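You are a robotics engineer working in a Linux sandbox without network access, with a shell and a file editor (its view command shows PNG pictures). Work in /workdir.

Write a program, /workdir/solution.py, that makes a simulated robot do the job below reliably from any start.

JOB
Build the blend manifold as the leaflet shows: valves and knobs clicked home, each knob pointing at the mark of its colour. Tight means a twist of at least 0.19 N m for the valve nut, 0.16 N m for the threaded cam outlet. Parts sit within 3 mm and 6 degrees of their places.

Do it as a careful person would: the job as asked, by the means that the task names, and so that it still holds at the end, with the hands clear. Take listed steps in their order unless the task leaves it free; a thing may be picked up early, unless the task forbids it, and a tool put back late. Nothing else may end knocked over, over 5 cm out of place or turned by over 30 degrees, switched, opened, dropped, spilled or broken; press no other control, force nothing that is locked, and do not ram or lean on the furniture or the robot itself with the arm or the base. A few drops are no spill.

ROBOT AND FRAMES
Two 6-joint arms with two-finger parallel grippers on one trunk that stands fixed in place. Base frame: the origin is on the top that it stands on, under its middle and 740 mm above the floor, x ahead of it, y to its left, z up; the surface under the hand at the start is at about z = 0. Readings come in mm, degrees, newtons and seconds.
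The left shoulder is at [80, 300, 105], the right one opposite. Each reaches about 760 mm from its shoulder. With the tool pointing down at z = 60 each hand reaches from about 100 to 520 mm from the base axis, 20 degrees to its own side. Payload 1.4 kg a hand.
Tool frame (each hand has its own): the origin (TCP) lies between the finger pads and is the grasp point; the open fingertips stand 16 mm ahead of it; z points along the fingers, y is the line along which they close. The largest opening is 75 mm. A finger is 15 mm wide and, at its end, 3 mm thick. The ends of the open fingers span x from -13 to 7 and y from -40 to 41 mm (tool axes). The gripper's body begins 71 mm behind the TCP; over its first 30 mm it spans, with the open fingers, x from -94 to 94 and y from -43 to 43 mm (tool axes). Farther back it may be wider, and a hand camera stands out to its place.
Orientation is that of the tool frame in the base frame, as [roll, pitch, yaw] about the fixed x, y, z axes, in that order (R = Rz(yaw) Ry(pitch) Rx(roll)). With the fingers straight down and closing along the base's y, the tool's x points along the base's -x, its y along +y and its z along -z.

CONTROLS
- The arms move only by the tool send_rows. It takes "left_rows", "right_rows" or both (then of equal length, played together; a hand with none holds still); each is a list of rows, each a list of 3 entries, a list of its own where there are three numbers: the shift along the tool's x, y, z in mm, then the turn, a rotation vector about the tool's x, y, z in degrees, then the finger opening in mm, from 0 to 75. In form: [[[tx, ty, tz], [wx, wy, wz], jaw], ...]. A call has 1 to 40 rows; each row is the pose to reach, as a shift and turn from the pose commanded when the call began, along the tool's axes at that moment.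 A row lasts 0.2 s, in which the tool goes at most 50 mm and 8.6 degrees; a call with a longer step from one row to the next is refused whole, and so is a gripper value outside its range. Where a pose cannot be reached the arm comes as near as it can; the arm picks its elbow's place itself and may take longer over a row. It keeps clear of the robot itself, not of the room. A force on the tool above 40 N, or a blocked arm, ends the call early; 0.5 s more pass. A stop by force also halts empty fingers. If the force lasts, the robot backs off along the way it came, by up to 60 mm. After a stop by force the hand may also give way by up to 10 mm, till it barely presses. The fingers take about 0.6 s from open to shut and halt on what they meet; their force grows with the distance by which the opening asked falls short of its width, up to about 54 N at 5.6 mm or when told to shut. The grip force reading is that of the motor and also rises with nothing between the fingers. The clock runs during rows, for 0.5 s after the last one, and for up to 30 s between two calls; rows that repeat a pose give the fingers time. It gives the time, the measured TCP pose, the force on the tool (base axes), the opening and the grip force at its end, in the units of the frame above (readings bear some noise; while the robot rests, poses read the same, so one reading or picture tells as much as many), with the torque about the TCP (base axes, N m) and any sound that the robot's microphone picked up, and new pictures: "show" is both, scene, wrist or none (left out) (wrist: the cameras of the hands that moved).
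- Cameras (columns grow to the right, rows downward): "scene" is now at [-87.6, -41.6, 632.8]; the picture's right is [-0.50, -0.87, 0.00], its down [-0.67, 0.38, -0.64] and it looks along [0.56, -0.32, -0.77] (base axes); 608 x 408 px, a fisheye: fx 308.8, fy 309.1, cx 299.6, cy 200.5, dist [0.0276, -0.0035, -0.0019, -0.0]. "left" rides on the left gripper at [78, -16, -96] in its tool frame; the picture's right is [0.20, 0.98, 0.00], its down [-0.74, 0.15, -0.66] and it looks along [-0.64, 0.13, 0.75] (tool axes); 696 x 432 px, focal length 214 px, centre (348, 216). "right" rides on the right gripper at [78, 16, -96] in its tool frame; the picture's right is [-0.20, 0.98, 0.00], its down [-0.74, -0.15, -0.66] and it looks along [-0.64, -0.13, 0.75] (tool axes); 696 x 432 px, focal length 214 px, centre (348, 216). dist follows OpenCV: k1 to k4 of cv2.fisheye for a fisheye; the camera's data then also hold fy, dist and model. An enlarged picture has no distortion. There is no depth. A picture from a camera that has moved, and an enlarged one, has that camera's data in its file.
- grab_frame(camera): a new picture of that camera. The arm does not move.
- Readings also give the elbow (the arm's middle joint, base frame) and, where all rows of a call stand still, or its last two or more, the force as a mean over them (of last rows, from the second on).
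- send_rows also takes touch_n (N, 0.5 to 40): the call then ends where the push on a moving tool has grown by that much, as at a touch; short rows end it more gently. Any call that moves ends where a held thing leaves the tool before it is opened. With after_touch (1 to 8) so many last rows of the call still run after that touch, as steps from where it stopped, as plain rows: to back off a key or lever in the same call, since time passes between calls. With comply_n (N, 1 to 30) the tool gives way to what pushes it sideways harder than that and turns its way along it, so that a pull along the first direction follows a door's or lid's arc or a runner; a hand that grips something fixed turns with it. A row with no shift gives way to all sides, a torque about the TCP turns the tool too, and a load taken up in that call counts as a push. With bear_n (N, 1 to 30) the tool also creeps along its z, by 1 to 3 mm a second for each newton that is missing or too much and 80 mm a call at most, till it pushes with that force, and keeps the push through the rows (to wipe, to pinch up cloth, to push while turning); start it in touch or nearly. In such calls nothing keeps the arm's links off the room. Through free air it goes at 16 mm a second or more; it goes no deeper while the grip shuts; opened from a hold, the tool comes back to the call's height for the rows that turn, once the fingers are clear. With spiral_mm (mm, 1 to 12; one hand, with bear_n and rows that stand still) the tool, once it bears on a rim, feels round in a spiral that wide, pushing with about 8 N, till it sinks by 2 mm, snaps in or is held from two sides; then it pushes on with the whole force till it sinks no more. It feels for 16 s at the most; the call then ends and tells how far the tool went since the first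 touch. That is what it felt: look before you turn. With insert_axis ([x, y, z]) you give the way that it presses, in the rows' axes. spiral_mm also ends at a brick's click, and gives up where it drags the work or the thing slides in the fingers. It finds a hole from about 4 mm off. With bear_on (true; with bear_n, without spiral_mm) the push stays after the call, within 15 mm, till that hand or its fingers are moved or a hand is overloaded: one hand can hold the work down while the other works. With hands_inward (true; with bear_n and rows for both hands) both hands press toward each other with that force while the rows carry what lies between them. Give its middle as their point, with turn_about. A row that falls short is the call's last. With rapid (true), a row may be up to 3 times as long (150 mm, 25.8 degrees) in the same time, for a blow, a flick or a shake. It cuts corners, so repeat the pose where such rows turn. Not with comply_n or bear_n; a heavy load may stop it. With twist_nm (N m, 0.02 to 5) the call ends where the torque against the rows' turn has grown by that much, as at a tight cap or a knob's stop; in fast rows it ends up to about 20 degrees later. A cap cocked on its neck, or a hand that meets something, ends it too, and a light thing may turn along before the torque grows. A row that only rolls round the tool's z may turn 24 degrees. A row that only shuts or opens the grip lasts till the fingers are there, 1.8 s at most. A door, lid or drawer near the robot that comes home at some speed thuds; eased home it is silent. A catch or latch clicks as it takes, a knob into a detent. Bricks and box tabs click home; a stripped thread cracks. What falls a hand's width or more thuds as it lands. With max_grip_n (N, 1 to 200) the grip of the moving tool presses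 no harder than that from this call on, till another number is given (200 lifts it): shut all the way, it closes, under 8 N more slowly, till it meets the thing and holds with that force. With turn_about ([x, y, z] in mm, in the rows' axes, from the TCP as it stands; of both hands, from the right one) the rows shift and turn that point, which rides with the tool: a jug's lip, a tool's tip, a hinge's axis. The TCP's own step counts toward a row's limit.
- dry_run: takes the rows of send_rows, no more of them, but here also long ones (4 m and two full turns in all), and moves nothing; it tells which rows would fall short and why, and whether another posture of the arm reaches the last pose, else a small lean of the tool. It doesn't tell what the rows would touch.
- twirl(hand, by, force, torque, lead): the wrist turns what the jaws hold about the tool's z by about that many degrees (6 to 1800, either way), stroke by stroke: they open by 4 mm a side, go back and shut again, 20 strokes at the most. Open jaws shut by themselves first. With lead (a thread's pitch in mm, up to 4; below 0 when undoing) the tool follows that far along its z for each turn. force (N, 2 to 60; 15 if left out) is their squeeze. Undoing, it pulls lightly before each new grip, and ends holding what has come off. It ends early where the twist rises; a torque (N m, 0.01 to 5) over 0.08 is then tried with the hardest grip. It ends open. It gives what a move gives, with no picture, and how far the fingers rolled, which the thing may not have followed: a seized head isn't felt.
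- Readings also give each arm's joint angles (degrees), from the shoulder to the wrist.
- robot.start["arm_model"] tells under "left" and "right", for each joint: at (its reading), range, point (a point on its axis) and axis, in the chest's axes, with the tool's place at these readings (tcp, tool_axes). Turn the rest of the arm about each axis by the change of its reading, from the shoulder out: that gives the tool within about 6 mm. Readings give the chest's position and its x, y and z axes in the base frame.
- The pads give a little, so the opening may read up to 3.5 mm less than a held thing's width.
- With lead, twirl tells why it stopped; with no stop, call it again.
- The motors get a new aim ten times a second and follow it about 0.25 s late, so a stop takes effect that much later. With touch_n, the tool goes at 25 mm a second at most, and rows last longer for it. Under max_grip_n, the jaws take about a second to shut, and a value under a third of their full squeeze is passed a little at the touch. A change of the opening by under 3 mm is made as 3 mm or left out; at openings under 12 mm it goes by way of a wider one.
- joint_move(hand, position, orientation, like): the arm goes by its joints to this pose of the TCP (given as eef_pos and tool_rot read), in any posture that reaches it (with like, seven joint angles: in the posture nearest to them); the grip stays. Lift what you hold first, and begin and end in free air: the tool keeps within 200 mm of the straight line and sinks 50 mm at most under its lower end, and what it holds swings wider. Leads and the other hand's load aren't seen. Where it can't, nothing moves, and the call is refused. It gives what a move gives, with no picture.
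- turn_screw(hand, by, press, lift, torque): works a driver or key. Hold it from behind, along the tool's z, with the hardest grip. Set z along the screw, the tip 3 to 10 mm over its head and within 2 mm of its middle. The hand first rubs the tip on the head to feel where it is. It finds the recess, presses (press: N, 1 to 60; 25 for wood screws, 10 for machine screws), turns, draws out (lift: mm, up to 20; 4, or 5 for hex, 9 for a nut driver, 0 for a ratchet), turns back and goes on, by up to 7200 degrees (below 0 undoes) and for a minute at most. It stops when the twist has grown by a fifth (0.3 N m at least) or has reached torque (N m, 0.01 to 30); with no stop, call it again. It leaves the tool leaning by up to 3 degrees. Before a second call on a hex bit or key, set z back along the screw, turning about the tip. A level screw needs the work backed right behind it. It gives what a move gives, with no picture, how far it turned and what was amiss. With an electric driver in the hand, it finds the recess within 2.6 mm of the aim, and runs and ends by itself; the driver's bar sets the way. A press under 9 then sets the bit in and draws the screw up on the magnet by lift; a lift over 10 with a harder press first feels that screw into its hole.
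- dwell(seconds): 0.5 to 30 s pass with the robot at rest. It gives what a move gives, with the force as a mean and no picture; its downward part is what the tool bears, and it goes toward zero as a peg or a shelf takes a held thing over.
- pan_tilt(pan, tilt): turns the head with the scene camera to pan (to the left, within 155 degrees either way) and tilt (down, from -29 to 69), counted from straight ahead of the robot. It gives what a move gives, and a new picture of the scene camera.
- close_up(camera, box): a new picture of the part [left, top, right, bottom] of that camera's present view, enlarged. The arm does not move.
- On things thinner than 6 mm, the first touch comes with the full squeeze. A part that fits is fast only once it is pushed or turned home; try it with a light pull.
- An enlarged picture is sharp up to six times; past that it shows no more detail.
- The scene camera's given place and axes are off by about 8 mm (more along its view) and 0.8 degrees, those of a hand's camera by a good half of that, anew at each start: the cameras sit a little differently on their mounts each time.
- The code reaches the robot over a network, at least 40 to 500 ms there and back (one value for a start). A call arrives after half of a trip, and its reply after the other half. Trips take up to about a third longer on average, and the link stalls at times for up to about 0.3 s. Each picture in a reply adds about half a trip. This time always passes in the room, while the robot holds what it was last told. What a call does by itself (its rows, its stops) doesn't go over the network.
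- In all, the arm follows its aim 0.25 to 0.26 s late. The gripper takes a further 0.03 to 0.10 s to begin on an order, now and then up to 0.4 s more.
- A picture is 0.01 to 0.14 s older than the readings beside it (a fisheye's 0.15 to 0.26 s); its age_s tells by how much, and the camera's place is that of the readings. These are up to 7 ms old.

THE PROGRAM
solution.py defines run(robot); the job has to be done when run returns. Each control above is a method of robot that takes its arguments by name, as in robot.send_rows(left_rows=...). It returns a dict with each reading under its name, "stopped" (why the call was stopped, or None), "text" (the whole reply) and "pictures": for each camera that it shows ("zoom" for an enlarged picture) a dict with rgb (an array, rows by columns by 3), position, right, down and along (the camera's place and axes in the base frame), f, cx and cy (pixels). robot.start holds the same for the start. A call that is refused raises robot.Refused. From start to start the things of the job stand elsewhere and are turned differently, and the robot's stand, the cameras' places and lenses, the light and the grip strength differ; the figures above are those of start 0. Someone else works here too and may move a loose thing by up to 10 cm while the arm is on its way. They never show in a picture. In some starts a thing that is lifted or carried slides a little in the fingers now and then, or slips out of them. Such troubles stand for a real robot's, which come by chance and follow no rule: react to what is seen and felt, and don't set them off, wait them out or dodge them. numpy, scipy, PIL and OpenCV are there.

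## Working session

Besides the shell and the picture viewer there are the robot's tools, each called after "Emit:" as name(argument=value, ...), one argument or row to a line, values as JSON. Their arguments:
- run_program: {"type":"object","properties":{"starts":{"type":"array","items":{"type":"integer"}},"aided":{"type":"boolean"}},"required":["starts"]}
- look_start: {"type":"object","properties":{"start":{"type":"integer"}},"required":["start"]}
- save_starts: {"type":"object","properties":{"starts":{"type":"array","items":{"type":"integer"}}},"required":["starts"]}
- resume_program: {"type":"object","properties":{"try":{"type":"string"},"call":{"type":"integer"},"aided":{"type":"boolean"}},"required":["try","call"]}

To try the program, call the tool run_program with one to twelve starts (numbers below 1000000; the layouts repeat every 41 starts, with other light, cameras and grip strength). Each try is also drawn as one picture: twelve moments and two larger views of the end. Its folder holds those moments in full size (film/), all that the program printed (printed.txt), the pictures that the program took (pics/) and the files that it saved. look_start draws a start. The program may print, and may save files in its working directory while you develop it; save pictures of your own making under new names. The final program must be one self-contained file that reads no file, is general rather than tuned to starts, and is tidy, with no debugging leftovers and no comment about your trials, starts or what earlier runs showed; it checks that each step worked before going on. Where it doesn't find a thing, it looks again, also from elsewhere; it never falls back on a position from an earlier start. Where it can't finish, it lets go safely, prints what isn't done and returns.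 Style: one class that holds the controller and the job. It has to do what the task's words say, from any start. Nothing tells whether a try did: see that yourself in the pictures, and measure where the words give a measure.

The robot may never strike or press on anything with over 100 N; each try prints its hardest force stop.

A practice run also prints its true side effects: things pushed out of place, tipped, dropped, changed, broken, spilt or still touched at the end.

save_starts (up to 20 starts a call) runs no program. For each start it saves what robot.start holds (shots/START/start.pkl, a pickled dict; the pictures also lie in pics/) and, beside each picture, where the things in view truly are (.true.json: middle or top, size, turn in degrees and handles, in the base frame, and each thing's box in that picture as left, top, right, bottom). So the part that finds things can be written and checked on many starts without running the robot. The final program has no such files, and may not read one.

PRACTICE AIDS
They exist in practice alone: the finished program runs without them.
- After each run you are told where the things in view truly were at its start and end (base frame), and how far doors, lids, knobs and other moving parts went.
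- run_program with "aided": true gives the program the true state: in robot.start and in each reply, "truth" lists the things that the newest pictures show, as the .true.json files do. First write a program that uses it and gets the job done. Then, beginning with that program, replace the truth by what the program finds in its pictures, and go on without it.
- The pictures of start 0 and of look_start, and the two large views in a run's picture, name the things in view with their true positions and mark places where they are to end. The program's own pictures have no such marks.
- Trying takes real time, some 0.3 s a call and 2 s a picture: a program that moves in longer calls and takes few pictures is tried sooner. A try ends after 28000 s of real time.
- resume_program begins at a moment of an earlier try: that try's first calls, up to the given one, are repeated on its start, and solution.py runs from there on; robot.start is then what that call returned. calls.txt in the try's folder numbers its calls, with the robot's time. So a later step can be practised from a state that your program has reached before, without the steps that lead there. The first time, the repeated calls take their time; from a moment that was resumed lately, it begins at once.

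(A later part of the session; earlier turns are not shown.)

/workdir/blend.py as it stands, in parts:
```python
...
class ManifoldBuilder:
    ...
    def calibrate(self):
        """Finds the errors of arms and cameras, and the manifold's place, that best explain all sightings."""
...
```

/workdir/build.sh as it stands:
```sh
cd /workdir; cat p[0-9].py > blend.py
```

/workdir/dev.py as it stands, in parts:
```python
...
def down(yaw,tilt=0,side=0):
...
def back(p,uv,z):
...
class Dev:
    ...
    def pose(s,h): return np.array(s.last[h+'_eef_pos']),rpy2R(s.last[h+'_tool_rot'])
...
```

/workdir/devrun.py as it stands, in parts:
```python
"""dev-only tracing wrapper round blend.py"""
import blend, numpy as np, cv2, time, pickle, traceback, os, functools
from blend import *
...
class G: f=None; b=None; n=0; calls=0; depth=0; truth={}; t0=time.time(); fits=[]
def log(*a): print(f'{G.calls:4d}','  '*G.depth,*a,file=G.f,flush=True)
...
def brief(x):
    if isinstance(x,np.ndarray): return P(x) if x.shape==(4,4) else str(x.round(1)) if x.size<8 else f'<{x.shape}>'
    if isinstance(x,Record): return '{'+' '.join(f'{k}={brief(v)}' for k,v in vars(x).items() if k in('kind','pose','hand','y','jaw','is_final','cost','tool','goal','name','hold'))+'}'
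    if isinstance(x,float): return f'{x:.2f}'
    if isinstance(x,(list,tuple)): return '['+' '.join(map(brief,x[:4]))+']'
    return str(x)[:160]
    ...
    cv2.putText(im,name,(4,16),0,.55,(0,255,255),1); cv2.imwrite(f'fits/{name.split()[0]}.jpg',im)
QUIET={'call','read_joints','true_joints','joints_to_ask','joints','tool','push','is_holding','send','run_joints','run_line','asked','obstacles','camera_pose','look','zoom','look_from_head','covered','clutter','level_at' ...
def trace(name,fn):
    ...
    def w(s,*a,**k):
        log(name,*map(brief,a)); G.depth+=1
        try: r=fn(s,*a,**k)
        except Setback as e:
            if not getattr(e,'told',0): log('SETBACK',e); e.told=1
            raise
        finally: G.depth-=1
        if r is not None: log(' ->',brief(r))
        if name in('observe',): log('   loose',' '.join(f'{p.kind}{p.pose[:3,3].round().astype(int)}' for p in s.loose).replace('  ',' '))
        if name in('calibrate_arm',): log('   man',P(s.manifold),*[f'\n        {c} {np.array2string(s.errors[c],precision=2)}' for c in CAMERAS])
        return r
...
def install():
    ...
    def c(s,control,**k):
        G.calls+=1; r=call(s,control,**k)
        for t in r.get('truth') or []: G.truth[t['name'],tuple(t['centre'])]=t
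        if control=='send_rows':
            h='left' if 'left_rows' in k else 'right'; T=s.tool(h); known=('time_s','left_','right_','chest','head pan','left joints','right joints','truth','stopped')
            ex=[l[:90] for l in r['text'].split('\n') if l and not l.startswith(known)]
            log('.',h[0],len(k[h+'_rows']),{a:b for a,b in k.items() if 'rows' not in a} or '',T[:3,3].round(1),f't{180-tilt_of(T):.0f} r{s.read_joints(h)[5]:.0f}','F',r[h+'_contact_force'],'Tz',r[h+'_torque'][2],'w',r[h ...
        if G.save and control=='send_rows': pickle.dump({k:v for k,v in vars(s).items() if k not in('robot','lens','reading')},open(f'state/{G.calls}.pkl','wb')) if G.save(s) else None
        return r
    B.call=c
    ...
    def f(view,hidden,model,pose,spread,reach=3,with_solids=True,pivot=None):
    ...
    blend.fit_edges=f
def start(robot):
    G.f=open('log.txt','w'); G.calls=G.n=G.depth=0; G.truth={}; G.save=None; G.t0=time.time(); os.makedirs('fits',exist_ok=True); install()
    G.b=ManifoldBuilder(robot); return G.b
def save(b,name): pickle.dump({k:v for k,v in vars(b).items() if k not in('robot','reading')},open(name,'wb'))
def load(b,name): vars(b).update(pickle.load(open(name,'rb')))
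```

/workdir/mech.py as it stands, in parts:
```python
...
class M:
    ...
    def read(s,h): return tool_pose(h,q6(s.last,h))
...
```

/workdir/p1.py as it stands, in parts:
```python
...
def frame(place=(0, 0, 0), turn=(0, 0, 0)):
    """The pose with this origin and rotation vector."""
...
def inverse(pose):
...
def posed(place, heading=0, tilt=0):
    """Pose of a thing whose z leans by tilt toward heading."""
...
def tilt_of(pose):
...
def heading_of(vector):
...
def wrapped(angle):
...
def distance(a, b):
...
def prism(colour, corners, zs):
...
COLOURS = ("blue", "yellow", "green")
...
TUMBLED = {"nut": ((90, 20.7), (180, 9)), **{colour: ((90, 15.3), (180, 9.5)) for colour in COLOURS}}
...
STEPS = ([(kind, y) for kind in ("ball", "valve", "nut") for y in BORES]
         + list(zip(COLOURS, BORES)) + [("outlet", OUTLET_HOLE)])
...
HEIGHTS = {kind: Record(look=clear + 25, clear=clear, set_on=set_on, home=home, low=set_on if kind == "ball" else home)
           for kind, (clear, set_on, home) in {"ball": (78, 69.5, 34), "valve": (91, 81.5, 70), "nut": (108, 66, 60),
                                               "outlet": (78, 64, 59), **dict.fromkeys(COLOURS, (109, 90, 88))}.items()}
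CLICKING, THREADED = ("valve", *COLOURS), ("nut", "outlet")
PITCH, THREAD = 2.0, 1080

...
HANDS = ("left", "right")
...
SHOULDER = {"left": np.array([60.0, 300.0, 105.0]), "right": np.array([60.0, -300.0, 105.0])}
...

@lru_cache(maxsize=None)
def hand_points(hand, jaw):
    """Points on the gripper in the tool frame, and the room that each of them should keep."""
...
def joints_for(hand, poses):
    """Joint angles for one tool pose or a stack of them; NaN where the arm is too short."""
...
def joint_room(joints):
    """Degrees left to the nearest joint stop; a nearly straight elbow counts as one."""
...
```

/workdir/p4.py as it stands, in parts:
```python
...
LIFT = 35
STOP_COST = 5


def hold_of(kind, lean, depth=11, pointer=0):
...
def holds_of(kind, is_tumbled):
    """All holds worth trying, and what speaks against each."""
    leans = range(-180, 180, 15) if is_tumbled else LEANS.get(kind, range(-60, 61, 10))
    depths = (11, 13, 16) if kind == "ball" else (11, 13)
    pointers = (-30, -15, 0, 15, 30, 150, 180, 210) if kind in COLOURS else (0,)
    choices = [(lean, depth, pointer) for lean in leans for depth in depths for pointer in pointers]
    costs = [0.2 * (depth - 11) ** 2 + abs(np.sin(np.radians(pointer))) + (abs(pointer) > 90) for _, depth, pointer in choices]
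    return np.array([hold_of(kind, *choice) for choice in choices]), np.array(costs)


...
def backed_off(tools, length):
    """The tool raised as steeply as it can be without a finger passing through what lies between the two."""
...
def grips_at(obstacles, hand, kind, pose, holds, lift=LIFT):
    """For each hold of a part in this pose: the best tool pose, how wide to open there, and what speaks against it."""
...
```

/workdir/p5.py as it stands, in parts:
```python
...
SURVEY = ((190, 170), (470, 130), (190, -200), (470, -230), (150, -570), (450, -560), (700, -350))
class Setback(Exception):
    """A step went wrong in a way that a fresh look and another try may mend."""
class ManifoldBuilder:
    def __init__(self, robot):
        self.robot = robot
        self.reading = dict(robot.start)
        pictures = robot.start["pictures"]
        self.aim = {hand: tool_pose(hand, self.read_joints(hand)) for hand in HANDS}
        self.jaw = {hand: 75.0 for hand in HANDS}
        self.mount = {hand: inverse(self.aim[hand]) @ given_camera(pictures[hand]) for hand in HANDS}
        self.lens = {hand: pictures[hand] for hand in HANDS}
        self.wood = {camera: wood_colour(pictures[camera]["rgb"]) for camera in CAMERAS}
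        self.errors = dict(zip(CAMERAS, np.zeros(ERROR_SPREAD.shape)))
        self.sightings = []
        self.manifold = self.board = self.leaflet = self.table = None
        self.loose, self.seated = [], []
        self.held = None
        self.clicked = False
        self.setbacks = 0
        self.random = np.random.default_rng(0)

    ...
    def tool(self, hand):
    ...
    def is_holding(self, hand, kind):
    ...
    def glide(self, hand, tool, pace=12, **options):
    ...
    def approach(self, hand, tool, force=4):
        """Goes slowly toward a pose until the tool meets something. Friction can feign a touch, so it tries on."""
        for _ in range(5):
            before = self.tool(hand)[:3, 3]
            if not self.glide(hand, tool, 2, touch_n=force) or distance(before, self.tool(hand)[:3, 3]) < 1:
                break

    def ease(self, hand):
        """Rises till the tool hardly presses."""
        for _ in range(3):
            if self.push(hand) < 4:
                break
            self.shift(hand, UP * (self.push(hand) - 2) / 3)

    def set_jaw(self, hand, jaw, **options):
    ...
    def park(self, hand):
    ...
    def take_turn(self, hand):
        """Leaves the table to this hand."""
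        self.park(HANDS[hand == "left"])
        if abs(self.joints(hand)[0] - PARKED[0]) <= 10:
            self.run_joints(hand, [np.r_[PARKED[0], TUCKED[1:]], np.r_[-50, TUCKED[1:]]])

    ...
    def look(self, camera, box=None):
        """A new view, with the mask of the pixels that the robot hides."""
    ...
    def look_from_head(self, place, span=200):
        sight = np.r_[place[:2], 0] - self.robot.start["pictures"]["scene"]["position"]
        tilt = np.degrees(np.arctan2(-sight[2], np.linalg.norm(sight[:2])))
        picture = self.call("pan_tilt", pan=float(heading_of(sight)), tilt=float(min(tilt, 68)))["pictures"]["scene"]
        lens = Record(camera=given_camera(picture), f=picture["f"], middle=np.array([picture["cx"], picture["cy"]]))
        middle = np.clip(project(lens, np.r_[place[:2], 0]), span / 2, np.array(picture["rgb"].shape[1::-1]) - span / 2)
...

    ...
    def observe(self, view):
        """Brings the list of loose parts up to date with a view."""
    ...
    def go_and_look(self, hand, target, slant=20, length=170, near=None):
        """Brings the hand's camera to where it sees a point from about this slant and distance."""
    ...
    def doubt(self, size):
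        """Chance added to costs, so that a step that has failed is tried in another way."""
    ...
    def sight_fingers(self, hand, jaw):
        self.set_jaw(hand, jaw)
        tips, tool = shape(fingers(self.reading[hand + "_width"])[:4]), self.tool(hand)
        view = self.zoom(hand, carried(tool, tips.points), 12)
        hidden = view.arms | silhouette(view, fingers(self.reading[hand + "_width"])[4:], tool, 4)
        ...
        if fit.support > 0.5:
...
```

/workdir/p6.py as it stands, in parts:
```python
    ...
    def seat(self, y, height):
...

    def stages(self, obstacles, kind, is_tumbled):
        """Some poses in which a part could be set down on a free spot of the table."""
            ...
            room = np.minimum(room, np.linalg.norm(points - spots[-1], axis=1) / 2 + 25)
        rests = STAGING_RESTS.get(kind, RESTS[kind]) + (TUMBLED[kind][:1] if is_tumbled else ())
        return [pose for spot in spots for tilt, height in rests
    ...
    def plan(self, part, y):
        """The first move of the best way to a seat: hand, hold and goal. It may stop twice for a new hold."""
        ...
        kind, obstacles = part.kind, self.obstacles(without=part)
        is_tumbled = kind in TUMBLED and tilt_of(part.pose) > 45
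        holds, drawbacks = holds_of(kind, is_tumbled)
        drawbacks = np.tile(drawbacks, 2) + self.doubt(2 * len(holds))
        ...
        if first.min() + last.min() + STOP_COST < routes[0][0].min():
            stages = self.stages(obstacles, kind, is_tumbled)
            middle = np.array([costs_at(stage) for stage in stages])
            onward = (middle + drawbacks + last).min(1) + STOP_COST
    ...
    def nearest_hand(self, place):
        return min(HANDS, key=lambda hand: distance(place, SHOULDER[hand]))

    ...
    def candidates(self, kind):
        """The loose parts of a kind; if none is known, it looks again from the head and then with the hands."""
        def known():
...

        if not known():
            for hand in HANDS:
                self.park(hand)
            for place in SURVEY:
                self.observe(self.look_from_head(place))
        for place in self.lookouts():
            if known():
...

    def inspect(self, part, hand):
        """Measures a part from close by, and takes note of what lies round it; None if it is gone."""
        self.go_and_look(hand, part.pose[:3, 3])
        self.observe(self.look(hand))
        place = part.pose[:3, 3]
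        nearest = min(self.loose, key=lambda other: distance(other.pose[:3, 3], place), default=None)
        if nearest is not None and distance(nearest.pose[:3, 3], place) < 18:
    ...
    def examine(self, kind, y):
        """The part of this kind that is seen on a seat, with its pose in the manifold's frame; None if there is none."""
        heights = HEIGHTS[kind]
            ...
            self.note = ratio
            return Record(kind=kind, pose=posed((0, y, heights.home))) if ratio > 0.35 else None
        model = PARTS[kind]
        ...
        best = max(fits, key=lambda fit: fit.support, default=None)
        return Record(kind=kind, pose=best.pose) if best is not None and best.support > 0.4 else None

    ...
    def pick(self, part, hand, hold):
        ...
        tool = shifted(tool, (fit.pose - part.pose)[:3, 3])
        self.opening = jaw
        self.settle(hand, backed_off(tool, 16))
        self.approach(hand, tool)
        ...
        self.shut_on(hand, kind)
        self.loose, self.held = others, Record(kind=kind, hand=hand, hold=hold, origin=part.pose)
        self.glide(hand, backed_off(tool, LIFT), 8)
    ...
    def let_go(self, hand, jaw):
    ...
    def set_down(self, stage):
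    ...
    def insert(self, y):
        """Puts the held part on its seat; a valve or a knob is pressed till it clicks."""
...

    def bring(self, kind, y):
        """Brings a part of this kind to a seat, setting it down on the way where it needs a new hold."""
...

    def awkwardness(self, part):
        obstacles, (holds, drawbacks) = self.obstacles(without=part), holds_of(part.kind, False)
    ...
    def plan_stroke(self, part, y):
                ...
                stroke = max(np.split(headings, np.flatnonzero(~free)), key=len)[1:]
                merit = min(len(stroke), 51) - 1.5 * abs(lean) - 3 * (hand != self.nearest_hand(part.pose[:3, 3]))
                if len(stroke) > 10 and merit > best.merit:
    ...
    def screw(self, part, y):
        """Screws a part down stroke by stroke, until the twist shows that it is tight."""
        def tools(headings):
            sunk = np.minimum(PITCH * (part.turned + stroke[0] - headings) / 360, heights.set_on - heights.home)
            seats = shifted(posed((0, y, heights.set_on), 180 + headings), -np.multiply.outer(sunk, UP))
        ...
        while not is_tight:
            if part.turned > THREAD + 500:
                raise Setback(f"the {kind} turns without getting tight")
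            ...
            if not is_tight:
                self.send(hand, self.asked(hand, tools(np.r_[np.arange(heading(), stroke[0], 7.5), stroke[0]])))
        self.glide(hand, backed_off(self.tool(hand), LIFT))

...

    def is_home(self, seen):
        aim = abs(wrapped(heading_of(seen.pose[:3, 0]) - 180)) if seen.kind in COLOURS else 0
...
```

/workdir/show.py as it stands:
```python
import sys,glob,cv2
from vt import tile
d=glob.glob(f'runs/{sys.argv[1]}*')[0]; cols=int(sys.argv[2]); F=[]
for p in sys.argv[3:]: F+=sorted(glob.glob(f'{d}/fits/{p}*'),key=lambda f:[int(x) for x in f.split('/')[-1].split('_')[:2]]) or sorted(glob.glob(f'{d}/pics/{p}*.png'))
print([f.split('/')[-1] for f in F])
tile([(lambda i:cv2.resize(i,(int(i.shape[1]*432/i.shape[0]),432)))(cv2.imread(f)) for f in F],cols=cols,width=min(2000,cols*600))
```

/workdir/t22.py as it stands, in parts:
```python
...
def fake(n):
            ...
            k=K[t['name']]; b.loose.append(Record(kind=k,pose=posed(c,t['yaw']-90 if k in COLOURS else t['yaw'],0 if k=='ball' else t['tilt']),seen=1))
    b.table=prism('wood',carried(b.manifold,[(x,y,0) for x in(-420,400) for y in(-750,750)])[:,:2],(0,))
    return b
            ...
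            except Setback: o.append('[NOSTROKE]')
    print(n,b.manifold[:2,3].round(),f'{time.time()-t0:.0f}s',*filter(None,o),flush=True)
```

```bash
cd /workdir && python - <<'E'
s=open('t22.py').read()
s=s.replace("    b.table=prism(","""    f=glob.glob(f'runs/02[89]_start{n}/prepared.pkl')
    if f:
        c=ManifoldBuilder.__new__(ManifoldBuilder); vars(c).update(pickle.load(open(f[0],'rb'))); c.calibrate(); b.manifold=c.manifold
        if n==5: b.leaflet=c.leaflet
        else: b.leaflet=b.leaflet@frame((0,0,0))
        for p in b.loose:
            m=[q for q in c.loose if q.kind==p.kind and distance(q.pose[:3,3],p.pose[:3,3])<32]
            if m and p.kind in('valve','outlet') and tilt_of(p.pose)>20: b.dh=getattr(b,'dh',[])+[round(wrapped(heading_of(m[0].pose[:3,2])-heading_of(p.pose[:3,2])))]; p.pose=posed(p.pose[:3,3],heading_of(m[0].pose[:3,2]),tilt_of(p.pose))
    b.table=prism(""")
s=s.replace("print(n,b.manifold","print(n,getattr(b,'dh',''),b.manifold")
open('t22.py','w').write(s)
E
(python t22.py 0 2 4 6 > a.txt &  python t22.py 15 24 22 5 17 > b.txt; wait); cat a.txt b.txt
```

```text
0 [18, 0, 1, -89] [ 302. -202.] 13s bal0:L-0(3) val90:R-50(5) val90:L-60(8) val90:L90(9)>72>R-30 nut0:R10(0) nut0:R10(1) nut0:R10(0) blu0:R10(2) yel0:R-20(2) gre0:R10(0) out96:L100(11)>96>R-50
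2 [1, 3, 84, -88] [ 354. -146.] 11s bal0:L-0(2) bal0:R-0(1) bal0:R-0(3) val90:L-40(5) val90:R-40(6) val71:R-50(11) nut0:R-20(3) [r 10 150] nut0:R10(1) blu0:R20(1) yel0:R10(1) gre0:R10(0) out96:L70(9)
4 [-1, -64, -2, -92] [ 299. -160.] 13s bal0:R-0(0) bal0:L-0(5) bal0:R-0(5) val90:L60(8) val90:L80(8)>72>R-30 val110:L-70(inf) nut0:R10(1) nut0:R20(1) nut0:R20(2) blu0:R10(1) yel0:R30(2) gre0:R-10(6) out96:R-50(6)
6 [118, 8, -57, -91] [ 342. -261.] 12s bal0:R-0(0) bal0:R-0(10) val90:L-40(5) val110:R-70(11)>72>R-30 val110:R100(15)>72>R-40 nut0:R10(1) nut0:R10(0) nut0:R10(1) blu0:R10(7)>0>R10 yel0:R10(1) gre0:R10(0) out96:L-70(inf)
15 [166, 90, 1, -89] [ 434. -150.] 17s bal0:L-0(2) val90:L-70(10)>72>L-30 val110:R110(13)>72>L40 val110:L-70(inf) nut0:R20(1) nut0:R20(1) [r 10 150] nut0:R40(7) [r 10 150] yel0:R30(14)>0>R20 gre0:R40(14)>0>R20 out96:L110(14)>96>R-50 [r 20 138]
24 [0, 17, 46, -92] [ 422. -143.] 16s bal0:L-0(2) val90:L60(7) val110:R90(9)>72>R-30 val90:L-70(8)>72>R-30 nut0:R20(1) nut0:R20(2) nut0:R40(5) [r 10 150] blu0:L-60(inf) yel0:L-60(inf) gre0:R40(12)>0>R20 out96:L100(11)>96>R-50 [r 20 147]
22 [-1, 1, 64, -93] [ 291. -308.] 13s bal0:R-0(0) bal0:R-0(0) val90:L90(9)>72>R-30 val110:L110(11)>72>R-30 val111:R110(14)>72>R-30 nut0:R10(0) nut0:R10(1) nut0:R20(2) blu0:R10(1) yel0:R10(1) gre0:R-0(3) out96:L-50(16)>0>R-10
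5 [-117, 36, -15, -88] [ 356. -260.] 16s bal0:R-0(2) bal0:R-0(3) val110:L90(9)>72>R-30 val90:L90(8)>72>R-30 val110:L110(12)>72>R-30 nut0:R20(1) nut0:R-10(2) nut0:R10(0) blu0:R-30(9)>0>R10 yel0:R10(1) gre0:R10(1) out96:L110(12)>96>R-50
17 [-1, 0, -1, -92] [ 336. -264.] 13s bal0:R-0(3) bal0:R-0(1) val90:L-40(5) val110:R100(13)>72>R-40 val90:R110(20)>72>R50 nut0:R10(0) nut0:R10(1) nut0:R-20(2) blu0:R10(0) yel0:R10(0) gre0:R20(8)>0>R10 out96:R-50(11)
```

```bash
cd /workdir && python - <<'E'
s=open('p6.py').read()
a=s.index("    def is_home(self, seen)")
s=s[:a]+'''    def sits_right(self, part):
        """Whether a part on its seat is home, or ready to be screwed down."""
        heights, pose = HEIGHTS[part.kind], inverse(self.manifold) @ part.pose
        if part.kind in THREADED:
            return pose[2, 3] < heights.set_on + 3.5 and self.turned < THREAD + OVERRUN
        if part.kind in COLOURS:
            return self.clicked and pose[2, 3] < heights.home + 4 and abs(heading_of(-pose[:3, 0])) < 12
        return pose[2, 3] < heights.home + 3.5

    def attempt(self, number):
        """Does a step of the leaflet, from wherever an earlier attempt has left it, and checks it."""
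        kind, y = STEPS[number]
        part = self.examine(kind, y) if self.setbacks else None
        if part is None or not self.sits_right(part):
            del self.seated[number:]
            self.bring(kind, y, part)
            part = self.examine(kind, y)
            if part is None or not self.sits_right(part):
                raise Setback(f"the {kind} does not sit right")
        self.seated[number:] = [part]
        if kind in THREADED:
            self.screw(part, y)
            part = self.examine(kind, y)
            if part is None or part.pose[2, 3] > HEIGHTS[kind].home + 3:
                raise Setback(f"the {kind} is not screwed home")
        self.seated[number:] = [Record(kind=kind, pose=self.seat(y, HEIGHTS[kind].home))]

    def put_away(self):
        """Sets the held part down wherever that is easiest."""
        kind, hand, obstacles = self.held.kind, self.held.hand, self.obstacles()
        stages = self.stages(obstacles, kind, self.held.is_tumbled)
        costs = [grips_at(obstacles, hand, kind, stage, self.held.hold[None]).costs[0] for stage in stages]
        self.set_down(stages[np.argmin(costs + self.doubt(len(costs)))])

    def recover(self):
        """Empties the hand safely and draws it back."""
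        hand = self.hand
        for _ in range(3):
            if self.held and self.is_holding(hand, self.held.kind):
                with suppress(Setback):
                    self.rise(hand)
                    self.put_away()
        self.held = None
        with suppress(Setback):
            self.set_jaw(hand, max(self.jaw[hand], self.reading[hand + "_width"] + 12))
            self.rise(hand)

    def insist(self, step, *arguments):
        """Runs a step, and runs it again after each setback; the last setback is passed on."""
        self.clicked = False
        for self.setbacks in range(ATTEMPTS):
            try:
                return step(*arguments)
            except Setback as setback:
                print(f"Setback: {setback}.")
                self.recover()
        raise Setback("a step has failed again and again")

    def build(self):
        done = 0
        try:
            self.insist(self.prepare)
            while done < len(STEPS):
                self.insist(self.attempt, done)
                done += 1
            print("The manifold is built.")
        except Setback as setback:
            print(f"Stopped, as {setback}. Not fitted:", ", ".join(kind for kind, _ in STEPS[done:]))
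        with suppress(Setback):
            self.park(self.hand)


def run(robot):
    ManifoldBuilder(robot).build()
'''
s=s.replace('''        if not known():
            for hand in HANDS:
                self.park(hand)
            for place in SURVEY:
                self.observe(self.look_from_head(place))
''','''        if not known() or self.setbacks % 2:
            self.park(self.hand)
            for place in SURVEY:
                self.observe(self.look_from_head(place))
''')
s=s.replace('''        """The part of this kind that is seen on a seat, with its pose in the manifold's frame; None if there is none."""''','''        """The part of this kind that is seen on a seat; None if there is none."""''')
s=s.replace("return Record(kind=kind, pose=posed((0, y, heights.home))) if ratio","return Record(kind=kind, pose=self.seat(y, heights.home)) if ratio")
s=s.replace("return Record(kind=kind, pose=best.pose) if","return Record(kind=kind, pose=self.manifold @ best.pose, seen=1) if")
s=s.replace("        self.opening = jaw\n","")
s=s.replace("hold=hold, origin=part.pose)","hold=hold, is_tumbled=is_tumbled(part))")
s=s.replace('''        is_tumbled = kind in TUMBLED and tilt_of(part.pose) > 45
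        holds, drawbacks = holds_of(kind, is_tumbled)''','''        holds, drawbacks = holds_of(kind, is_tumbled(part))''')
s=s.replace("stages = self.stages(obstacles, kind, is_tumbled)\n            middle","stages = self.stages(obstacles, kind, is_tumbled(part))\n            middle")
s=s.replace("def stages(self, obstacles, kind, is_tumbled)","def stages(self, obstacles, kind, on_edge)").replace("(TUMBLED[kind][:1] if is_tumbled else ())","(TUMBLED[kind][:1] if on_edge else ())")
s=s.replace('''        self.set_jaw(hand, jaw)
        self.glide(hand, backed_off(self.tool(hand), LIFT))
''','''        self.set_jaw(hand, jaw)
        self.rise(hand)
''')
s=s.replace('''stroke[0]])))
        self.glide(hand, backed_off(self.tool(hand), LIFT))''','''stroke[0]])))
        self.rise(hand)''')
s=s.replace('''touch_n=force)
        self.let_go(hand, jaw)''','''touch_n=force)
        self.seated.append(Record(kind=kind, pose=self.seat(y, heights.home if kind == "ball" else heights.set_on)))
        self.let_go(hand, jaw)''')
s=s.replace("        self.clicked = False\n        self.approach","        self.clicked, self.turned = False, 0\n        self.approach")
s=s.replace("part.turned","self.turned").replace("THREAD + 500","THREAD + OVERRUN")
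a=s.index("    def bring("); b=s.index("    def awkwardness")
s=s[:a]+'''    def bring(self, kind, y, part):
        """Brings this part, or else one of its kind, to a seat; it is set down on the way where it needs a new hold."""
        staged = None
        for _ in range(8):
            if part is None:
                part = staged or min(self.candidates(kind), key=self.awkwardness)
                part, staged = self.inspect(part), None
            if part is not None:
                move = self.plan(part, y)
                if not np.isfinite(move.cost):
                    raise Setback(f"there is no way to take the {kind} to its seat")
                self.pick(part, move.hand, move.hold)
                if move.stage is None:
                    return self.insert(y)
                self.set_down(move.stage)
                part, staged = None, self.loose[-1]
        raise Setback(f"the {kind} does not get to its seat")

'''+s[b:]
s=s.replace('''    def inspect(self, part, hand):
        """Measures a part from close by, and takes note of what lies round it; None if it is gone."""
        self.go_and_look(hand, part.pose[:3, 3])
        self.observe(self.look(hand))
        place = part.pose[:3, 3]
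''','''    def inspect(self, part):
        """Measures a part from close by, and takes note of what lies round it; None if it is gone."""
        place = part.pose[:3, 3]
        hand = self.nearest_hand(place)
        self.go_and_look(hand, place)
        self.observe(self.look(hand))
''')
s=s.replace('''        return min(HANDS, key=lambda hand: distance(place, SHOULDER[hand]))''','''        return min(HANDS, key=lambda hand: max(distance(place, SHOULDER[hand]), 480) + (hand != self.hand))''')
s=s.replace("3 * (hand != self.nearest_hand(part.pose[:3, 3]))","3 * (hand != self.hand)")
open('p6.py','w').write(s)

s=open('p5.py').read()
s=s.replace('''        self.clicked = False
        self.setbacks = 0''','''        self.hand = "right"
        self.clicked, self.turned = False, 0
        self.setbacks = 0''')
s=s.replace('''        self.lens = {hand: pictures[hand] for hand in HANDS}''','''        self.lens = pictures''')
s=s.replace('''self.robot.start["pictures"]["scene"]["position"]''','''self.lens["scene"]["position"]''')
s=s.replace('''        self.park(HANDS[hand == "left"])
''','''        self.park(HANDS[hand == "left"])
        self.hand = hand
''')
s=s.replace('''    def ease(self, hand):''','''    def rise(self, hand):
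        """Draws the hand straight back from its work, as far as it reaches."""
        tools = np.array([backed_off(self.tool(hand), length) for length in (LIFT, 25, 15, 5)])
        self.glide(hand, tools[np.argmax(joint_room(joints_for(hand, tools)) > 1)])

    def ease(self, hand):''')
open('p5.py','w').write(s)

s=open('p4.py').read()
s=s.replace('''@lru_cache(maxsize=None)
def holds_of(kind, is_tumbled):''','''def is_tumbled(part):
    return part.kind in TUMBLED and tilt_of(part.pose) > 45


@lru_cache(maxsize=None)
def holds_of(kind, all_round):''').replace("range(-180, 180, 15) if is_tumbled else","range(-180, 180, 15) if all_round else")
s=s.replace("STOP_COST = 5\n","STOP_COST = 5\nATTEMPTS = 8\n")
open('p4.py','w').write(s)
s=open('p1.py').read()
s=s.replace("PITCH, THREAD = 2.0, 1080","PITCH, THREAD, OVERRUN = 2.0, 1080, 500")
open('p1.py','w').write(s)

s=open('devrun.py').read()
s=s.replace("        if G.save and control=='send_rows': pickle.dump({k:v for k,v in vars(s).items() if k not in('robot','lens','reading')},open(f'state/{G.calls}.pkl','wb')) if G.save(s) else None\n","")
s=s[:s.index("def start(robot)")]+'''def start(robot):
    G.f=open('log.txt','w'); G.calls=G.n=G.depth=0; G.truth={}; G.t0=time.time(); os.makedirs('fits',exist_ok=True); install()
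    if robot.start['time_s']>0:
        d,G.calls=open('/workdir/resume.txt').read().split(); G.calls=int(G.calls)
        b=ManifoldBuilder.__new__(ManifoldBuilder); load(b,glob.glob(f'/workdir/runs/{d}/state_*_{G.calls}.pkl')[0]); b.robot=robot; return b
    return ManifoldBuilder(robot)
def save(b,name): pickle.dump({k:v for k,v in vars(b).items() if k!='robot'},open(name,'wb'))
def load(b,name): vars(b).update(pickle.load(open(name,'rb')))
def job(robot,last=13):
    b=start(robot); blend.print=log
    try:
        if robot.start['time_s']==0: b.insist(b.prepare)
        for n in range(len(b.seated),last):
            save(b,f'state_{n}_{G.calls}.pkl'); log('=== STEP',n,STEPS[n],'t',b.reading['time_s'],'real',round(time.time()-G.t0)); b.insist(b.attempt,n)
        save(b,f'state_{last}_{G.calls}.pkl'); b.park(b.hand); log('=== DONE real',round(time.time()-G.t0))
        if last==13: b.look_from_head(b.manifold[:3,3],190)
    except Exception: log('=== FAILED',traceback.format_exc())
'''
s=s.replace("os, functools","os, functools, glob")
s=s.replace("'ease','park'","'ease','rise','tool_for','nearest_hand','twist','seat','best_grip','awkwardness','insist','sits_right','shut_on','approach','park'")
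s=s.replace("in('kind','pose','hand','y','jaw','is_final','cost','tool','goal','name','hold')","in('kind','pose','hand','cost','stage','name','hold')")
s=s.replace("        if name in('observe',)","        if name=='examine': log('   ratio',getattr(s,'note',None))\n        if name in('observe',)")
open('devrun.py','w').write(s)
E
cat > solution.py <<'E'
import sys; sys.path.insert(0,'/workdir')
from devrun import *
def run(robot): blend.ATTEMPTS=2; job(robot,4)
E
sh build.sh; python -c "import blend"
```

```text
(no output)
```

Emit:
run_program(
  starts=[0],
)

```text
start 0: the program ran to its end; ended at 1055 s after 509 calls; force stops 0; side effects: none; picture: runs/030_start0/film.png
truly, at the start (base frame, mm): check ball middle [476.0, 63.0, 8.0], turned -139.0 degrees; metering valve middle [304.0, 201.0, 14.0], turned 130.0 degrees; valve nut middle [337.0, -437.0, 9.0], turned 37.0 degrees; blue knob middle [281.0, -708.0, 10.0], turned 76.0 degrees; metering valve middle [411.0, 132.0, 14.0], turned -174.0 degrees; valve nut middle [423.0, -329.0, 9.0], turned 15.0 degrees; yellow knob middle [194.0, -427.0, 10.0], turned 56.0 degrees; metering valve middle [301.0, 74.0, 23.0], turned -61.0 degrees; valve nut middle [242.0, -505.0, 9.0], turned -99.0 degrees; green knob middle [340.0, -527.0, 10.0], turned 165.0 degrees; threaded cam outlet middle [391.0, 203.0, 14.0], turned 97.0 degrees; manifold parts board middle [253.0, 111.0, 9.0], turned -95.0 degrees; leaflet middle [581.0, -203.0, 133.0], turned -90.0 degrees
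truly, at the end (base frame, mm): check ball middle [301.0, -93.0, 34.0], turned -86.0 degrees; check ball middle [246.0, -10.0, 8.0], turned -83.0 degrees; metering valve middle [304.0, 201.0, 14.0], turned 130.0 degrees; valve nut middle [337.0, -437.0, 9.0], turned 37.0 degrees; blue knob middle [281.0, -708.0, 10.0], turned 76.0 degrees; metering valve middle [411.0, 132.0, 14.0], turned -174.0 degrees; valve nut middle [423.0, -329.0, 9.0], turned 15.0 degrees; yellow knob middle [194.0, -427.0, 10.0], turned 56.0 degrees; metering valve middle [301.0, 74.0, 23.0], turned -61.0 degrees; valve nut middle [242.0, -505.0, 9.0], turned -99.0 degrees; green knob middle [340.0, -527.0, 10.0], turned 165.0 degrees; threaded cam outlet middle [391.0, 203.0, 14.0], turned 97.0 degrees; manifold parts board middle [253.0, 111.0, 9.0], turned -95.0 degrees; leaflet middle [581.0, -203.0, 133.0], turned -90.0 degrees
```

```bash
cd /workdir; awk '/=== STEP/{p=1} p' runs/030*/log.txt | grep -v loose | cut -c1-175 | head -70; grep -n -e SETBACK -e ratio -e === runs/030*/log.txt | cut -c1-140 | head -50
```

```text
  78  === STEP 0 ('ball', 112.5) t 154.8 real 131
  78  attempt 0
  78    bring ball 112.50 None
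  78      candidates ball
  78        lookouts
  78         -> <(15, 3)>
  78       -> [{kind=ball pose=[477.6  68.3   7.8] t0 h0} {kind=ball pose=[248.2  -8.5   7.9] t0 h0} {kind=ball pose=[390.8   1.    8. ] t0 h0}]
  78      inspect {kind=ball pose=[390.8   1.    8. ] t0 h0}
  78        go_and_look left [390.8   1.    8. ]
  79          . l 20  [207.3 478.8 201.7] t15 r-0 F [0.7, 1.3, 1.2] Tz 0.01 w 75.0  
  80          . l 16  [359.9  76.3  67. ] t8 r74 F [-0.9, -0.3, -0.1] Tz -0.05 w 75.0  
  81        observe {name=left}
  82        fit 0082_28_ball match_part s1.00 n 39 [384.7   3.9   6.7] t0 h4 d [ 0.1  0.9 -1.3] [-0.   0.   4.2]
  82       -> {kind=ball pose=[384.7   3.9   6.7] t0 h0}
  82      plan {kind=ball pose=[384.7   3.9   6.7] t0 h0} 112.50
  82       -> {hand=right hold=[ 0.  0. 13.] t180 h0 stage=None cost=0.80}
  82      pick {kind=ball pose=[384.7   3.9   6.7] t0 h0} right [ 0.  0. 13.] t180 h0
  83        . l 12  [267.2 195.4 203. ] t15 r0 F [-1.0, -0.6, -0.6] Tz 0.04 w 75.0  
  84        . l 23  [-97.7 471.3 204.8] t15 r-0 F [0.9, -0.4, -2.0] Tz 0.04 w 75.0  
  85        . l 8  [-278.4  583.3  184.2] t20 r0 F [5.2, -3.2, -2.2] Tz 0.02 w 75.0  
  86        . r 20  [ 210.7 -480.7  201.9] t15 r-2 F [-0.8, -0.2, -1.2] Tz 0.01 w 75.0  
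  87        . r 20  [383.1   3.8  55. ] t0 r96 F [-2.7, -1.6, -0.7] Tz 0.0 w 34.2  
  88        fit 0088_29_ball pick s0.05 n 2 [385.1   3.5   6.8] t0 h0 d [ 0.4 -0.4  0.1] [0. 0. 0.]
  88        SETBACK the ball is no longer where it was
  88  Setback: the ball is no longer where it was.
  88  recover
  89    . r 3  [383.3   4.   54.7] t0 r96 F [-1.3, -1.8, -0.6] Tz -0.01 w 46.2  
  90    . r 4  [382.8   3.6  88.3] t0 r96 F [-0.7, 0.2, -0.9] Tz -0.01 w 46.2  
  90  attempt 0
  90    examine ball 112.50
  90      go_and_look right [302.2 -89.1  61.5] 0
  91        . r 5  [ 354.1 -126.2  128.2] t16 r54 F [4.1, 1.7, 1.2] Tz -0.04 w 46.2  
  91      find_seat right 112.50
  92        fit 0092_30_man find_seat s0.96 n 235 [ 303.1 -200.2   -0.2] t1 h1 d [ 0.   1.4 -0.2] [0.5 0.2 0.1]
  92       -> [{name=right} [ 303.1 -200.2   -0.2] t1 h1]
  93       ratio 0.05448366
  93    bring ball 112.50 None
  93      candidates ball
  94        . r 10  [ 281.9 -231.2  202.3] t15 r-2 F [2.2, -0.2, 0.9] Tz -0.03 w 46.2  
  95        . r 29  [-278.  -587.4  180.5] t20 r-2 F [3.3, 3.6, -2.9] Tz -0.04 w 46.2  
  97        observe {name=scene}
  99        observe {name=scene}
 101        observe {name=scene}
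 103        observe {name=scene}
 105        observe {name=scene}
 107        observe {name=scene}
 109        observe {name=scene}
 109        lookouts
 109         -> <(15, 3)>
 109       -> [{kind=ball pose=[477.6  68.3   7.8] t0 h0} {kind=ball pose=[248.1  -8.5   7.9] t0 h0} {kind=ball pose=[390.6   1.    8. ] t0 h0}]
 109      inspect {kind=ball pose=[390.6   1.    8. ] t0 h0}
 109        go_and_look right [390.6   1.    8. ]
 110          . r 20  [ 209.8 -479.3  203.8] t15 r-2 F [-0.9, -1.3, 0.2] Tz 0.02 w 46.2  
 111          . r 27  [413.  35.  85.] t16 r-35 F [-3.5, -3.6, -1.6] Tz -0.05 w 46.2  
 112        observe {name=right}
 113        fit 0113_31_ball match_part s1.00 n 40 [391.1   3.2   9.2] t0 h1 d [-0.3 -0.7  1.2] [-0.  -0.   1.3]
 113       -> {kind=ball pose=[391.1   3.2   9.2] t0 h0}
 113      plan {kind=ball pose=[391.1   3.2   9.2] t0 h0} 112.50
 113       -> {hand=right hold=[ 0.  0. 11.] t180 h0 stage=None cost=0.61}
 113      pick {kind=ball pose=[391.1   3.2   9.2] t0 h0} right [ 0.  0. 11.] t180 h0
 114        . r 21  [390.5   4.   55.1] t0 r95 F [-4.0, -2.0, -0.5] Tz 0.0 w 34.2  
 115        fit 0115_32_ball pick s1.00 n 41 [390.1   2.6  10. ] t0 h-0 d [-1.  -0.6  0.8] [-0.  -0.  -0.2]
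 115        settle right [390.1   2.6  37. ] t180 h120
 116          . r 3  [388.5   2.4  37.8] t0 r95 F [0.1, 0.2, 1.9] Tz 0.04 w 34.2  
 117          . r 2  [388.9   1.8  37.1] t0 r95 F [-1.6, -0.8, 0.0] Tz 0.0 w 34.2  
 118          . r 2  [391.    2.4  37.1] t0 r95 F [-2.8, -2.4, -0.7] Tz 0.06 w 34.2  
 119          . r 2  [390.9   3.3  37.5] t0 r95 F [0.9, 1.2, 0.5] Tz 0.03 w 34.2  
 120        . r 9 {'touch_n': 4} [391.1   3.4  22.7] t0 r95 F [-0.3, 0.9, 1.5] Tz 0.01 w 34.2  
 121        . r 3 {'max_grip_n': 20} [391.4   3.   21.6] t0 r95 F [-0.8, -0.5, 0.4] Tz -0.02 w 14.6  
 122        . r 6  [390.1   3.   52.5] t0 r95 F [0.3, -0.4, -1.2] Tz 0.0 w 14.6  
133:  78  === STEP 0 ('ball', 112.5) t 154.8 real 131
157:  88        SETBACK the ball is no longer where it was
169:  93       ratio 0.05448366
238: 137       ratio 0.6310141
239: 137  === STEP 1 ('ball', 37.5) t 282.8 real 230
321: 178       ratio 0.39516985
322: 178  === STEP 2 ('ball', -37.5) t 376.2 real 296
546: 330      SETBACK the ball does not get to its seat
562: 339       ratio 0.046593048
804: 507      SETBACK the ball does not get to its seat
809: 509  === FAILED Traceback (most recent call last):
811:    save(b,f'state_{n}_{G.calls}.pkl'); log('=== STEP',n,STEPS[n],'t',b.reading['time_s'],'real',round(time.time()-G.t0)); b.insist(b.at
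```

```bash
cd /workdir && sed -n '322,345p' runs/030*/log.txt | cut -c1-200; sed -n '203,237p' runs/030*/log.txt | cut -c1-150; python show.py 030 4 0082 0088 0115 0123 0125 0126 0136 018
```

```text
 178  === STEP 2 ('ball', -37.5) t 376.2 real 296
 178  attempt 2
 178    bring ball -37.50 None
 178      candidates ball
 179        . r 10  [ 294.  -292.4  202.6] t15 r-2 F [0.2, -0.3, -1.6] Tz 0.0 w 33.7  
 180        . r 27  [-277.8 -589.8  184. ] t20 r-2 F [4.0, 2.3, -2.9] Tz -0.01 w 33.7  
 182        observe {name=scene}
 182           loose nut[ 246 -504  10] blue[ 282 -707  9] yellow[ 193 -424  10] green[ 343 -531  10] nut[ 342 -436  10] nut[ 427 -327  10] valve[410 138 14] valve[307 206 11] valve[304 80 19] ball[24
 184        observe {name=scene}
 184           loose nut[ 246 -504  10] blue[ 282 -707  9] yellow[ 193 -424  10] green[ 343 -531  10] nut[ 342 -436  10] nut[ 427 -327  10] valve[414 138 12] valve[305 205 14] valve[306 78 18] ball[24
 186        observe {name=scene}
 186           loose blue[ 282 -707  9] valve[414 138 12] valve[305 205 14] valve[306 78 18] outlet[392 208 14] ball[247 -7  8] nut[ 341 -433  10] nut[ 246 -501  10] nut[ 427 -324  10] yellow[ 194 -42
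 188        observe {name=scene}
 188           loose blue[ 282 -707  9] valve[414 138 12] valve[305 205 14] valve[306 78 18] outlet[392 208 14] nut[ 246 -501  10] yellow[ 194 -421  10] green[ 344 -527  10] ball[248 -8  8] nut[ 342 -
 190        observe {name=scene}
 190           loose valve[414 138 12] valve[305 205 14] valve[306 78 18] outlet[392 208 14] ball[248 -8  8] nut[ 427 -326  10] nut[ 340 -435  10] nut[ 245 -504  10] blue[ 282 -706  10] yellow[ 193 -4
 192        observe {name=scene}
 192           loose valve[414 138 12] valve[305 205 14] valve[306 78 18] outlet[392 208 14] ball[248 -8  8] nut[ 340 -435  10] nut[ 246 -504  10] nut[ 425 -327  10] blue[ 282 -706  10] yellow[ 194 -4
 194        observe {name=scene}
 194           loose valve[414 138 12] valve[305 205 14] valve[306 78 18] outlet[392 208 14] ball[248 -8  8] nut[ 246 -504  10] blue[ 282 -706  10] yellow[ 194 -424  10] green[ 343 -531  10] nut[ 342 
 194        lookouts
 194         -> <(15, 3)>
 194       -> [{kind=ball pose=[248.2  -8.4   7.9] t0 h0}]
 194      inspect {kind=ball pose=[248.2  -8.4   7.9] t0 h0}
 115        fit 0115_32_ball pick s1.00 n 41 [390.1   2.6  10. ] t0 h-0 d [-1.  -0.6  0.8] [-0.  -0.  -0.2]
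 115        settle right [390.1   2.6  37. ] t180 h120
 116          . r 3  [388.5   2.4  37.8] t0 r95 F [0.1, 0.2, 1.9] Tz 0.04 w 34.2  
 117          . r 2  [388.9   1.8  37.1] t0 r95 F [-1.6, -0.8, 0.0] Tz 0.0 w 34.2  
 118          . r 2  [391.    2.4  37.1] t0 r95 F [-2.8, -2.4, -0.7] Tz 0.06 w 34.2  
 119          . r 2  [390.9   3.3  37.5] t0 r95 F [0.9, 1.2, 0.5] Tz 0.03 w 34.2  
 120        . r 9 {'touch_n': 4} [391.1   3.4  22.7] t0 r95 F [-0.3, 0.9, 1.5] Tz 0.01 w 34.2  
 121        . r 3 {'max_grip_n': 20} [391.4   3.   21.6] t0 r95 F [-0.8, -0.5, 0.4] Tz -0.02 w 14.6  
 122        . r 6  [390.1   3.   52.5] t0 r95 F [0.3, -0.4, -1.2] Tz 0.0 w 14.6  
 122        check_hold
 123          fit 0123_33_ball check_hold s0.38 n 6 [  1.5   0.2 -12. ] t0 h-180 d [1.5 0.2 0.7] [ 0. -0.  0.]
 123      insert 112.50
 124        . r 22  [ 304.1 -100.4  136.1] t4 r-55 F [0.5, -0.6, -0.8] Tz -0.03 w 14.6  
 125        . r 10  [301.4 -90.1 117.8] t0 r-103 F [-0.2, -0.2, 1.6] Tz -0.02 w 14.6  
 125        check_hold
 126          fit 0126_34_ball check_hold s0.56 n 9 [  1.4   0.2 -12.1] t0 h180 d [1.4 0.2 0.6] [-0. -0. -0.]
 126        find_seat right 112.50
 127          fit 0127_35_man find_seat s0.89 n 206 [ 302.6 -198.8   -0.1] t1 h1 d [-0.5  2.8 -0.1] [0.5 0.5 0.3]
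 127         -> [{name=right} [ 302.6 -198.8   -0.1] t1 h1]
 127        settle right [303.  -87.6  91.1] t180 h-30
 128          . r 4  [303.4 -87.8  93.4] t0 r-103 F [0.0, -0.6, 0.8] Tz 0.0 w 14.6  
 129          . r 2  [304.1 -87.   90.6] t0 r-103 F [0.0, -0.4, 0.5] Tz 0.0 w 14.6  
 130          . r 2  [303.8 -87.3  90.6] t0 r-103 F [0.6, 0.1, 0.7] Tz 0.0 w 14.6  
 131          . r 2  [302.7 -86.8  90.7] t0 r-103 F [1.4, 0.6, 1.5] Tz -0.02 w 14.6  
 132        . r 6 {'touch_n': 4} [303.  -88.3  82.8] t0 r-103 F [-0.5, 0.5, 0.1] Tz 0.02 w 14.6  
 132        let_go right 34
 133          . r 3  [302.6 -87.9  81.8] t0 r-103 F [-0.9, -0.5, -0.3] Tz 0.0 w 33.7  
 134          . r 4  [303.4 -86.9 115. ] t0 r-103 F [1.1, 0.8, -1.6] Tz 0.02 w 33.7  
 134    examine ball 112.50
 134      go_and_look right [302.2 -89.1  61.5] 0
 135        . r 4  [269.  -28.6 114.2] t14 r-94 F [2.1, 3.1, -0.2] Tz 0.02 w 33.7  
 135      find_seat right 112.50
 136        fit 0136_36_man find_seat s0.67 n 147 [ 302.8 -198.7    0.8] t1 h1 d [-0.2  2.9  0.8] [0.6 0.4 0.1]
 136       -> [{name=right} [ 302.8 -198.7    0.8] t1 h1]
 137     -> {kind=ball pose=[302.2 -89.1  34. ] t0 h-180}
['0082_28_ball.jpg', '0088_29_ball.jpg', '0115_32_ball.jpg', '0123_33_ball.jpg', '0126_34_ball.jpg', '0136_36_man.jpg', '018_zoom.png']
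```

View /workdir/m1.png

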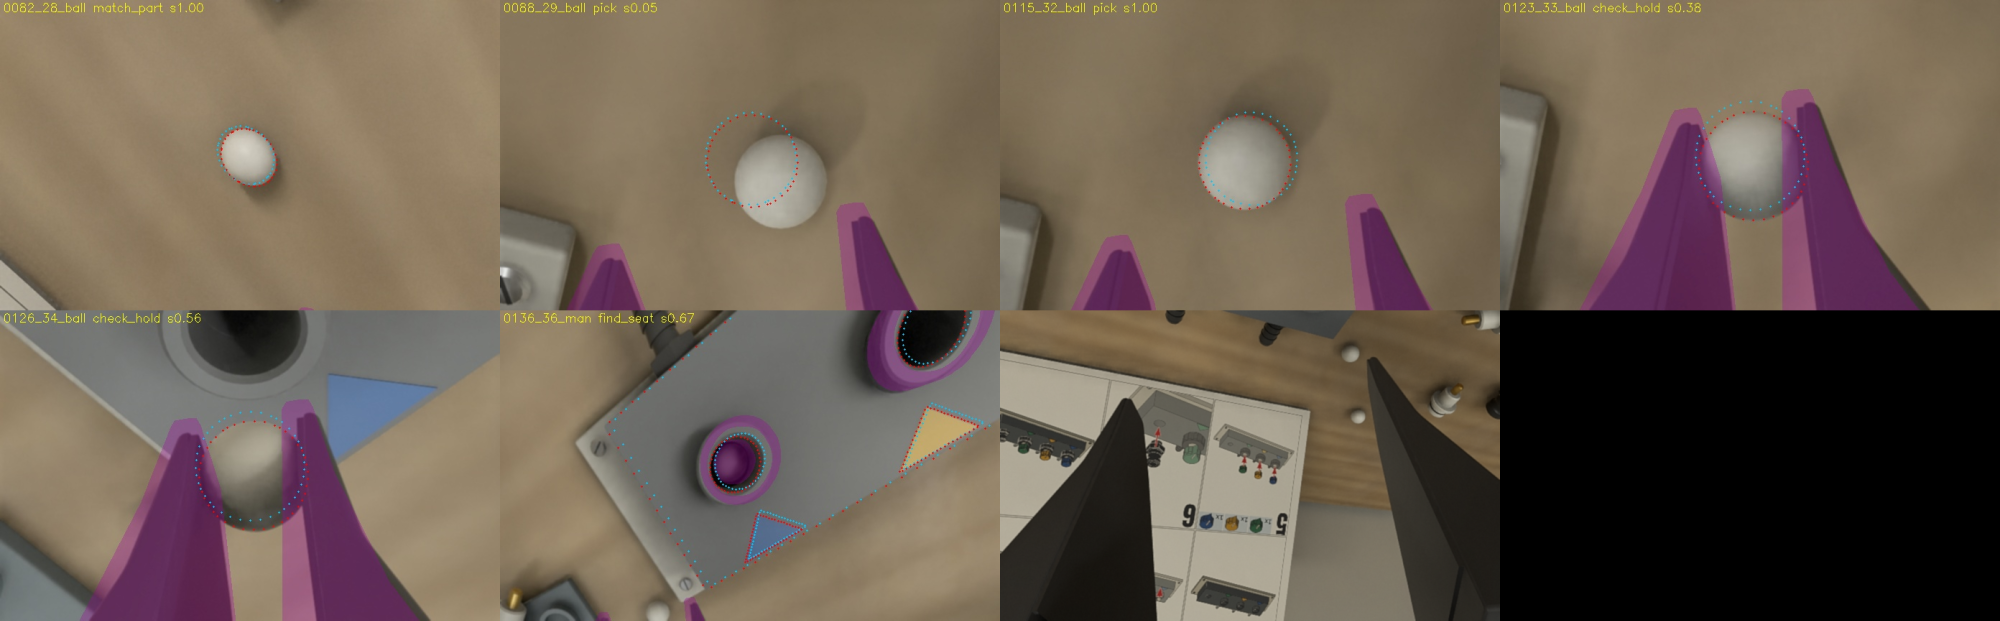

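```bash
cd /workdir && sed -n '346,385p' runs/030*/log.txt | grep -v loose| cut -c1-170; grep -n -e ' 19[5-9] ' -e '^19[5-9]' runs/030*/calls.txt | cut -c1-150 | head; ls runs/030*/fits | sed -n '48,60p'
```

```text
 194        go_and_look right [248.2  -8.4   7.9]
 195          . r 21  [ 209.2 -475.7  200.7] t15 r-2 F [1.4, -1.0, 1.4] Tz 0.02 w 33.7  
 196          . r 24  [312.8   3.2  76.4] t1 r-19 F [-2.3, -1.6, -1.4] Tz -0.05 w 33.7  
 197        observe {name=right}
 198        fit 0198_46_valve match_part s0.29 n 36 [256.7 -32.9  14. ] t84 h179 d [-1.2 -0.3 -0. ] [ 0.5 -5.8  0.6]
 198        fit 0198_47_valve match_part s0.15 n 17 [257.5 -33.   11.7] t108 h175 d [-0.   1.3  0.2] [ 5.1 -2.   1.1]
 198        fit 0198_48_valve match_part s0.27 n 32 [256.8 -32.1  11.8] t74 h-176 d [-0.9 -0.3 -0.2] [-4.1  2.1 -1.7]
 198      candidates ball
 199        . r 8  [ 205.8 -114.9  200.5] t15 r-2 F [1.6, 0.6, 0.2] Tz 0.02 w 33.7  
 200        . r 23  [ -21.5 -519.3  204.3] t15 r-2 F [-1.1, -1.6, 1.1] Tz 0.02 w 33.7  
 201        . r 11  [-276.5 -585.2  184. ] t20 r-2 F [2.9, 3.0, -2.7] Tz -0.01 w 33.7  
 203        observe {name=scene}
 205        observe {name=scene}
 207        observe {name=scene}
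 209        observe {name=scene}
 211        observe {name=scene}
 213        observe {name=scene}
 215        observe {name=scene}
 215        lookouts
 215         -> <(15, 3)>
 215       -> [{kind=ball pose=[247.   -8.5   7.9] t0 h0}]
 215      inspect {kind=ball pose=[247.   -8.5   7.9] t0 h0}
 215        go_and_look right [247.   -8.5   7.9]
 216          . r 20  [ 210.5 -478.   202.3] t15 r-2 F [1.0, -0.6, 1.0] Tz -0.06 w 33.7  
 217          . r 21  [230.3  40.4  71.5] t11 r3 F [-3.1, -4.0, -0.8] Tz -0.03 w 33.7  
 218        observe {name=right}
 219        fit 0219_49_valve match_part s0.19 n 22 [253.2 -30.5  14.2] t94 h178 d [ 3.1 -1.   0.2] [2.1 4.1 0.1]
 219        fit 0219_50_valve match_part s0.19 n 21 [259.3 -25.6  11.5] t109 h60 d [-0.1 -0.8 -0. ] [-0.3 -1.3  0. ]
 219        fit 0219_51_valve match_part s0.09 n 10 [249.7 -30.6  11.9] t74 h178 d [ 1.1 -0.  -0.1] [ 2.3  2.4 -1.5]
 219      candidates ball
 220        . r 7  [ 182.1 -100.2  202.1] t15 r-1 F [0.8, 0.3, 1.8] Tz 0.02 w 33.7  
195:195 410.9 s send_rows
196:196 416.9 s send_rows
197:197 417.3 s grab_frame
198:198 418.2 s close_up
199:199 421.1 s send_rows
0198_48_valve.jpg
0219_49_valve.jpg
0219_50_valve.jpg
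0219_51_valve.jpg
0240_52_valve.jpg
0240_53_valve.jpg
0240_54_valve.jpg
0261_55_valve.jpg
0261_56_valve.jpg
0261_57_valve.jpg
0282_58_valve.jpg
0282_59_valve.jpg
0282_60_valve.jpg
```

```bash
cd /workdir && python show.py 030 3 0198_46 0219_49 0240_52
```

```text
['0198_46_valve.jpg', '0219_49_valve.jpg', '0240_52_valve.jpg']
```

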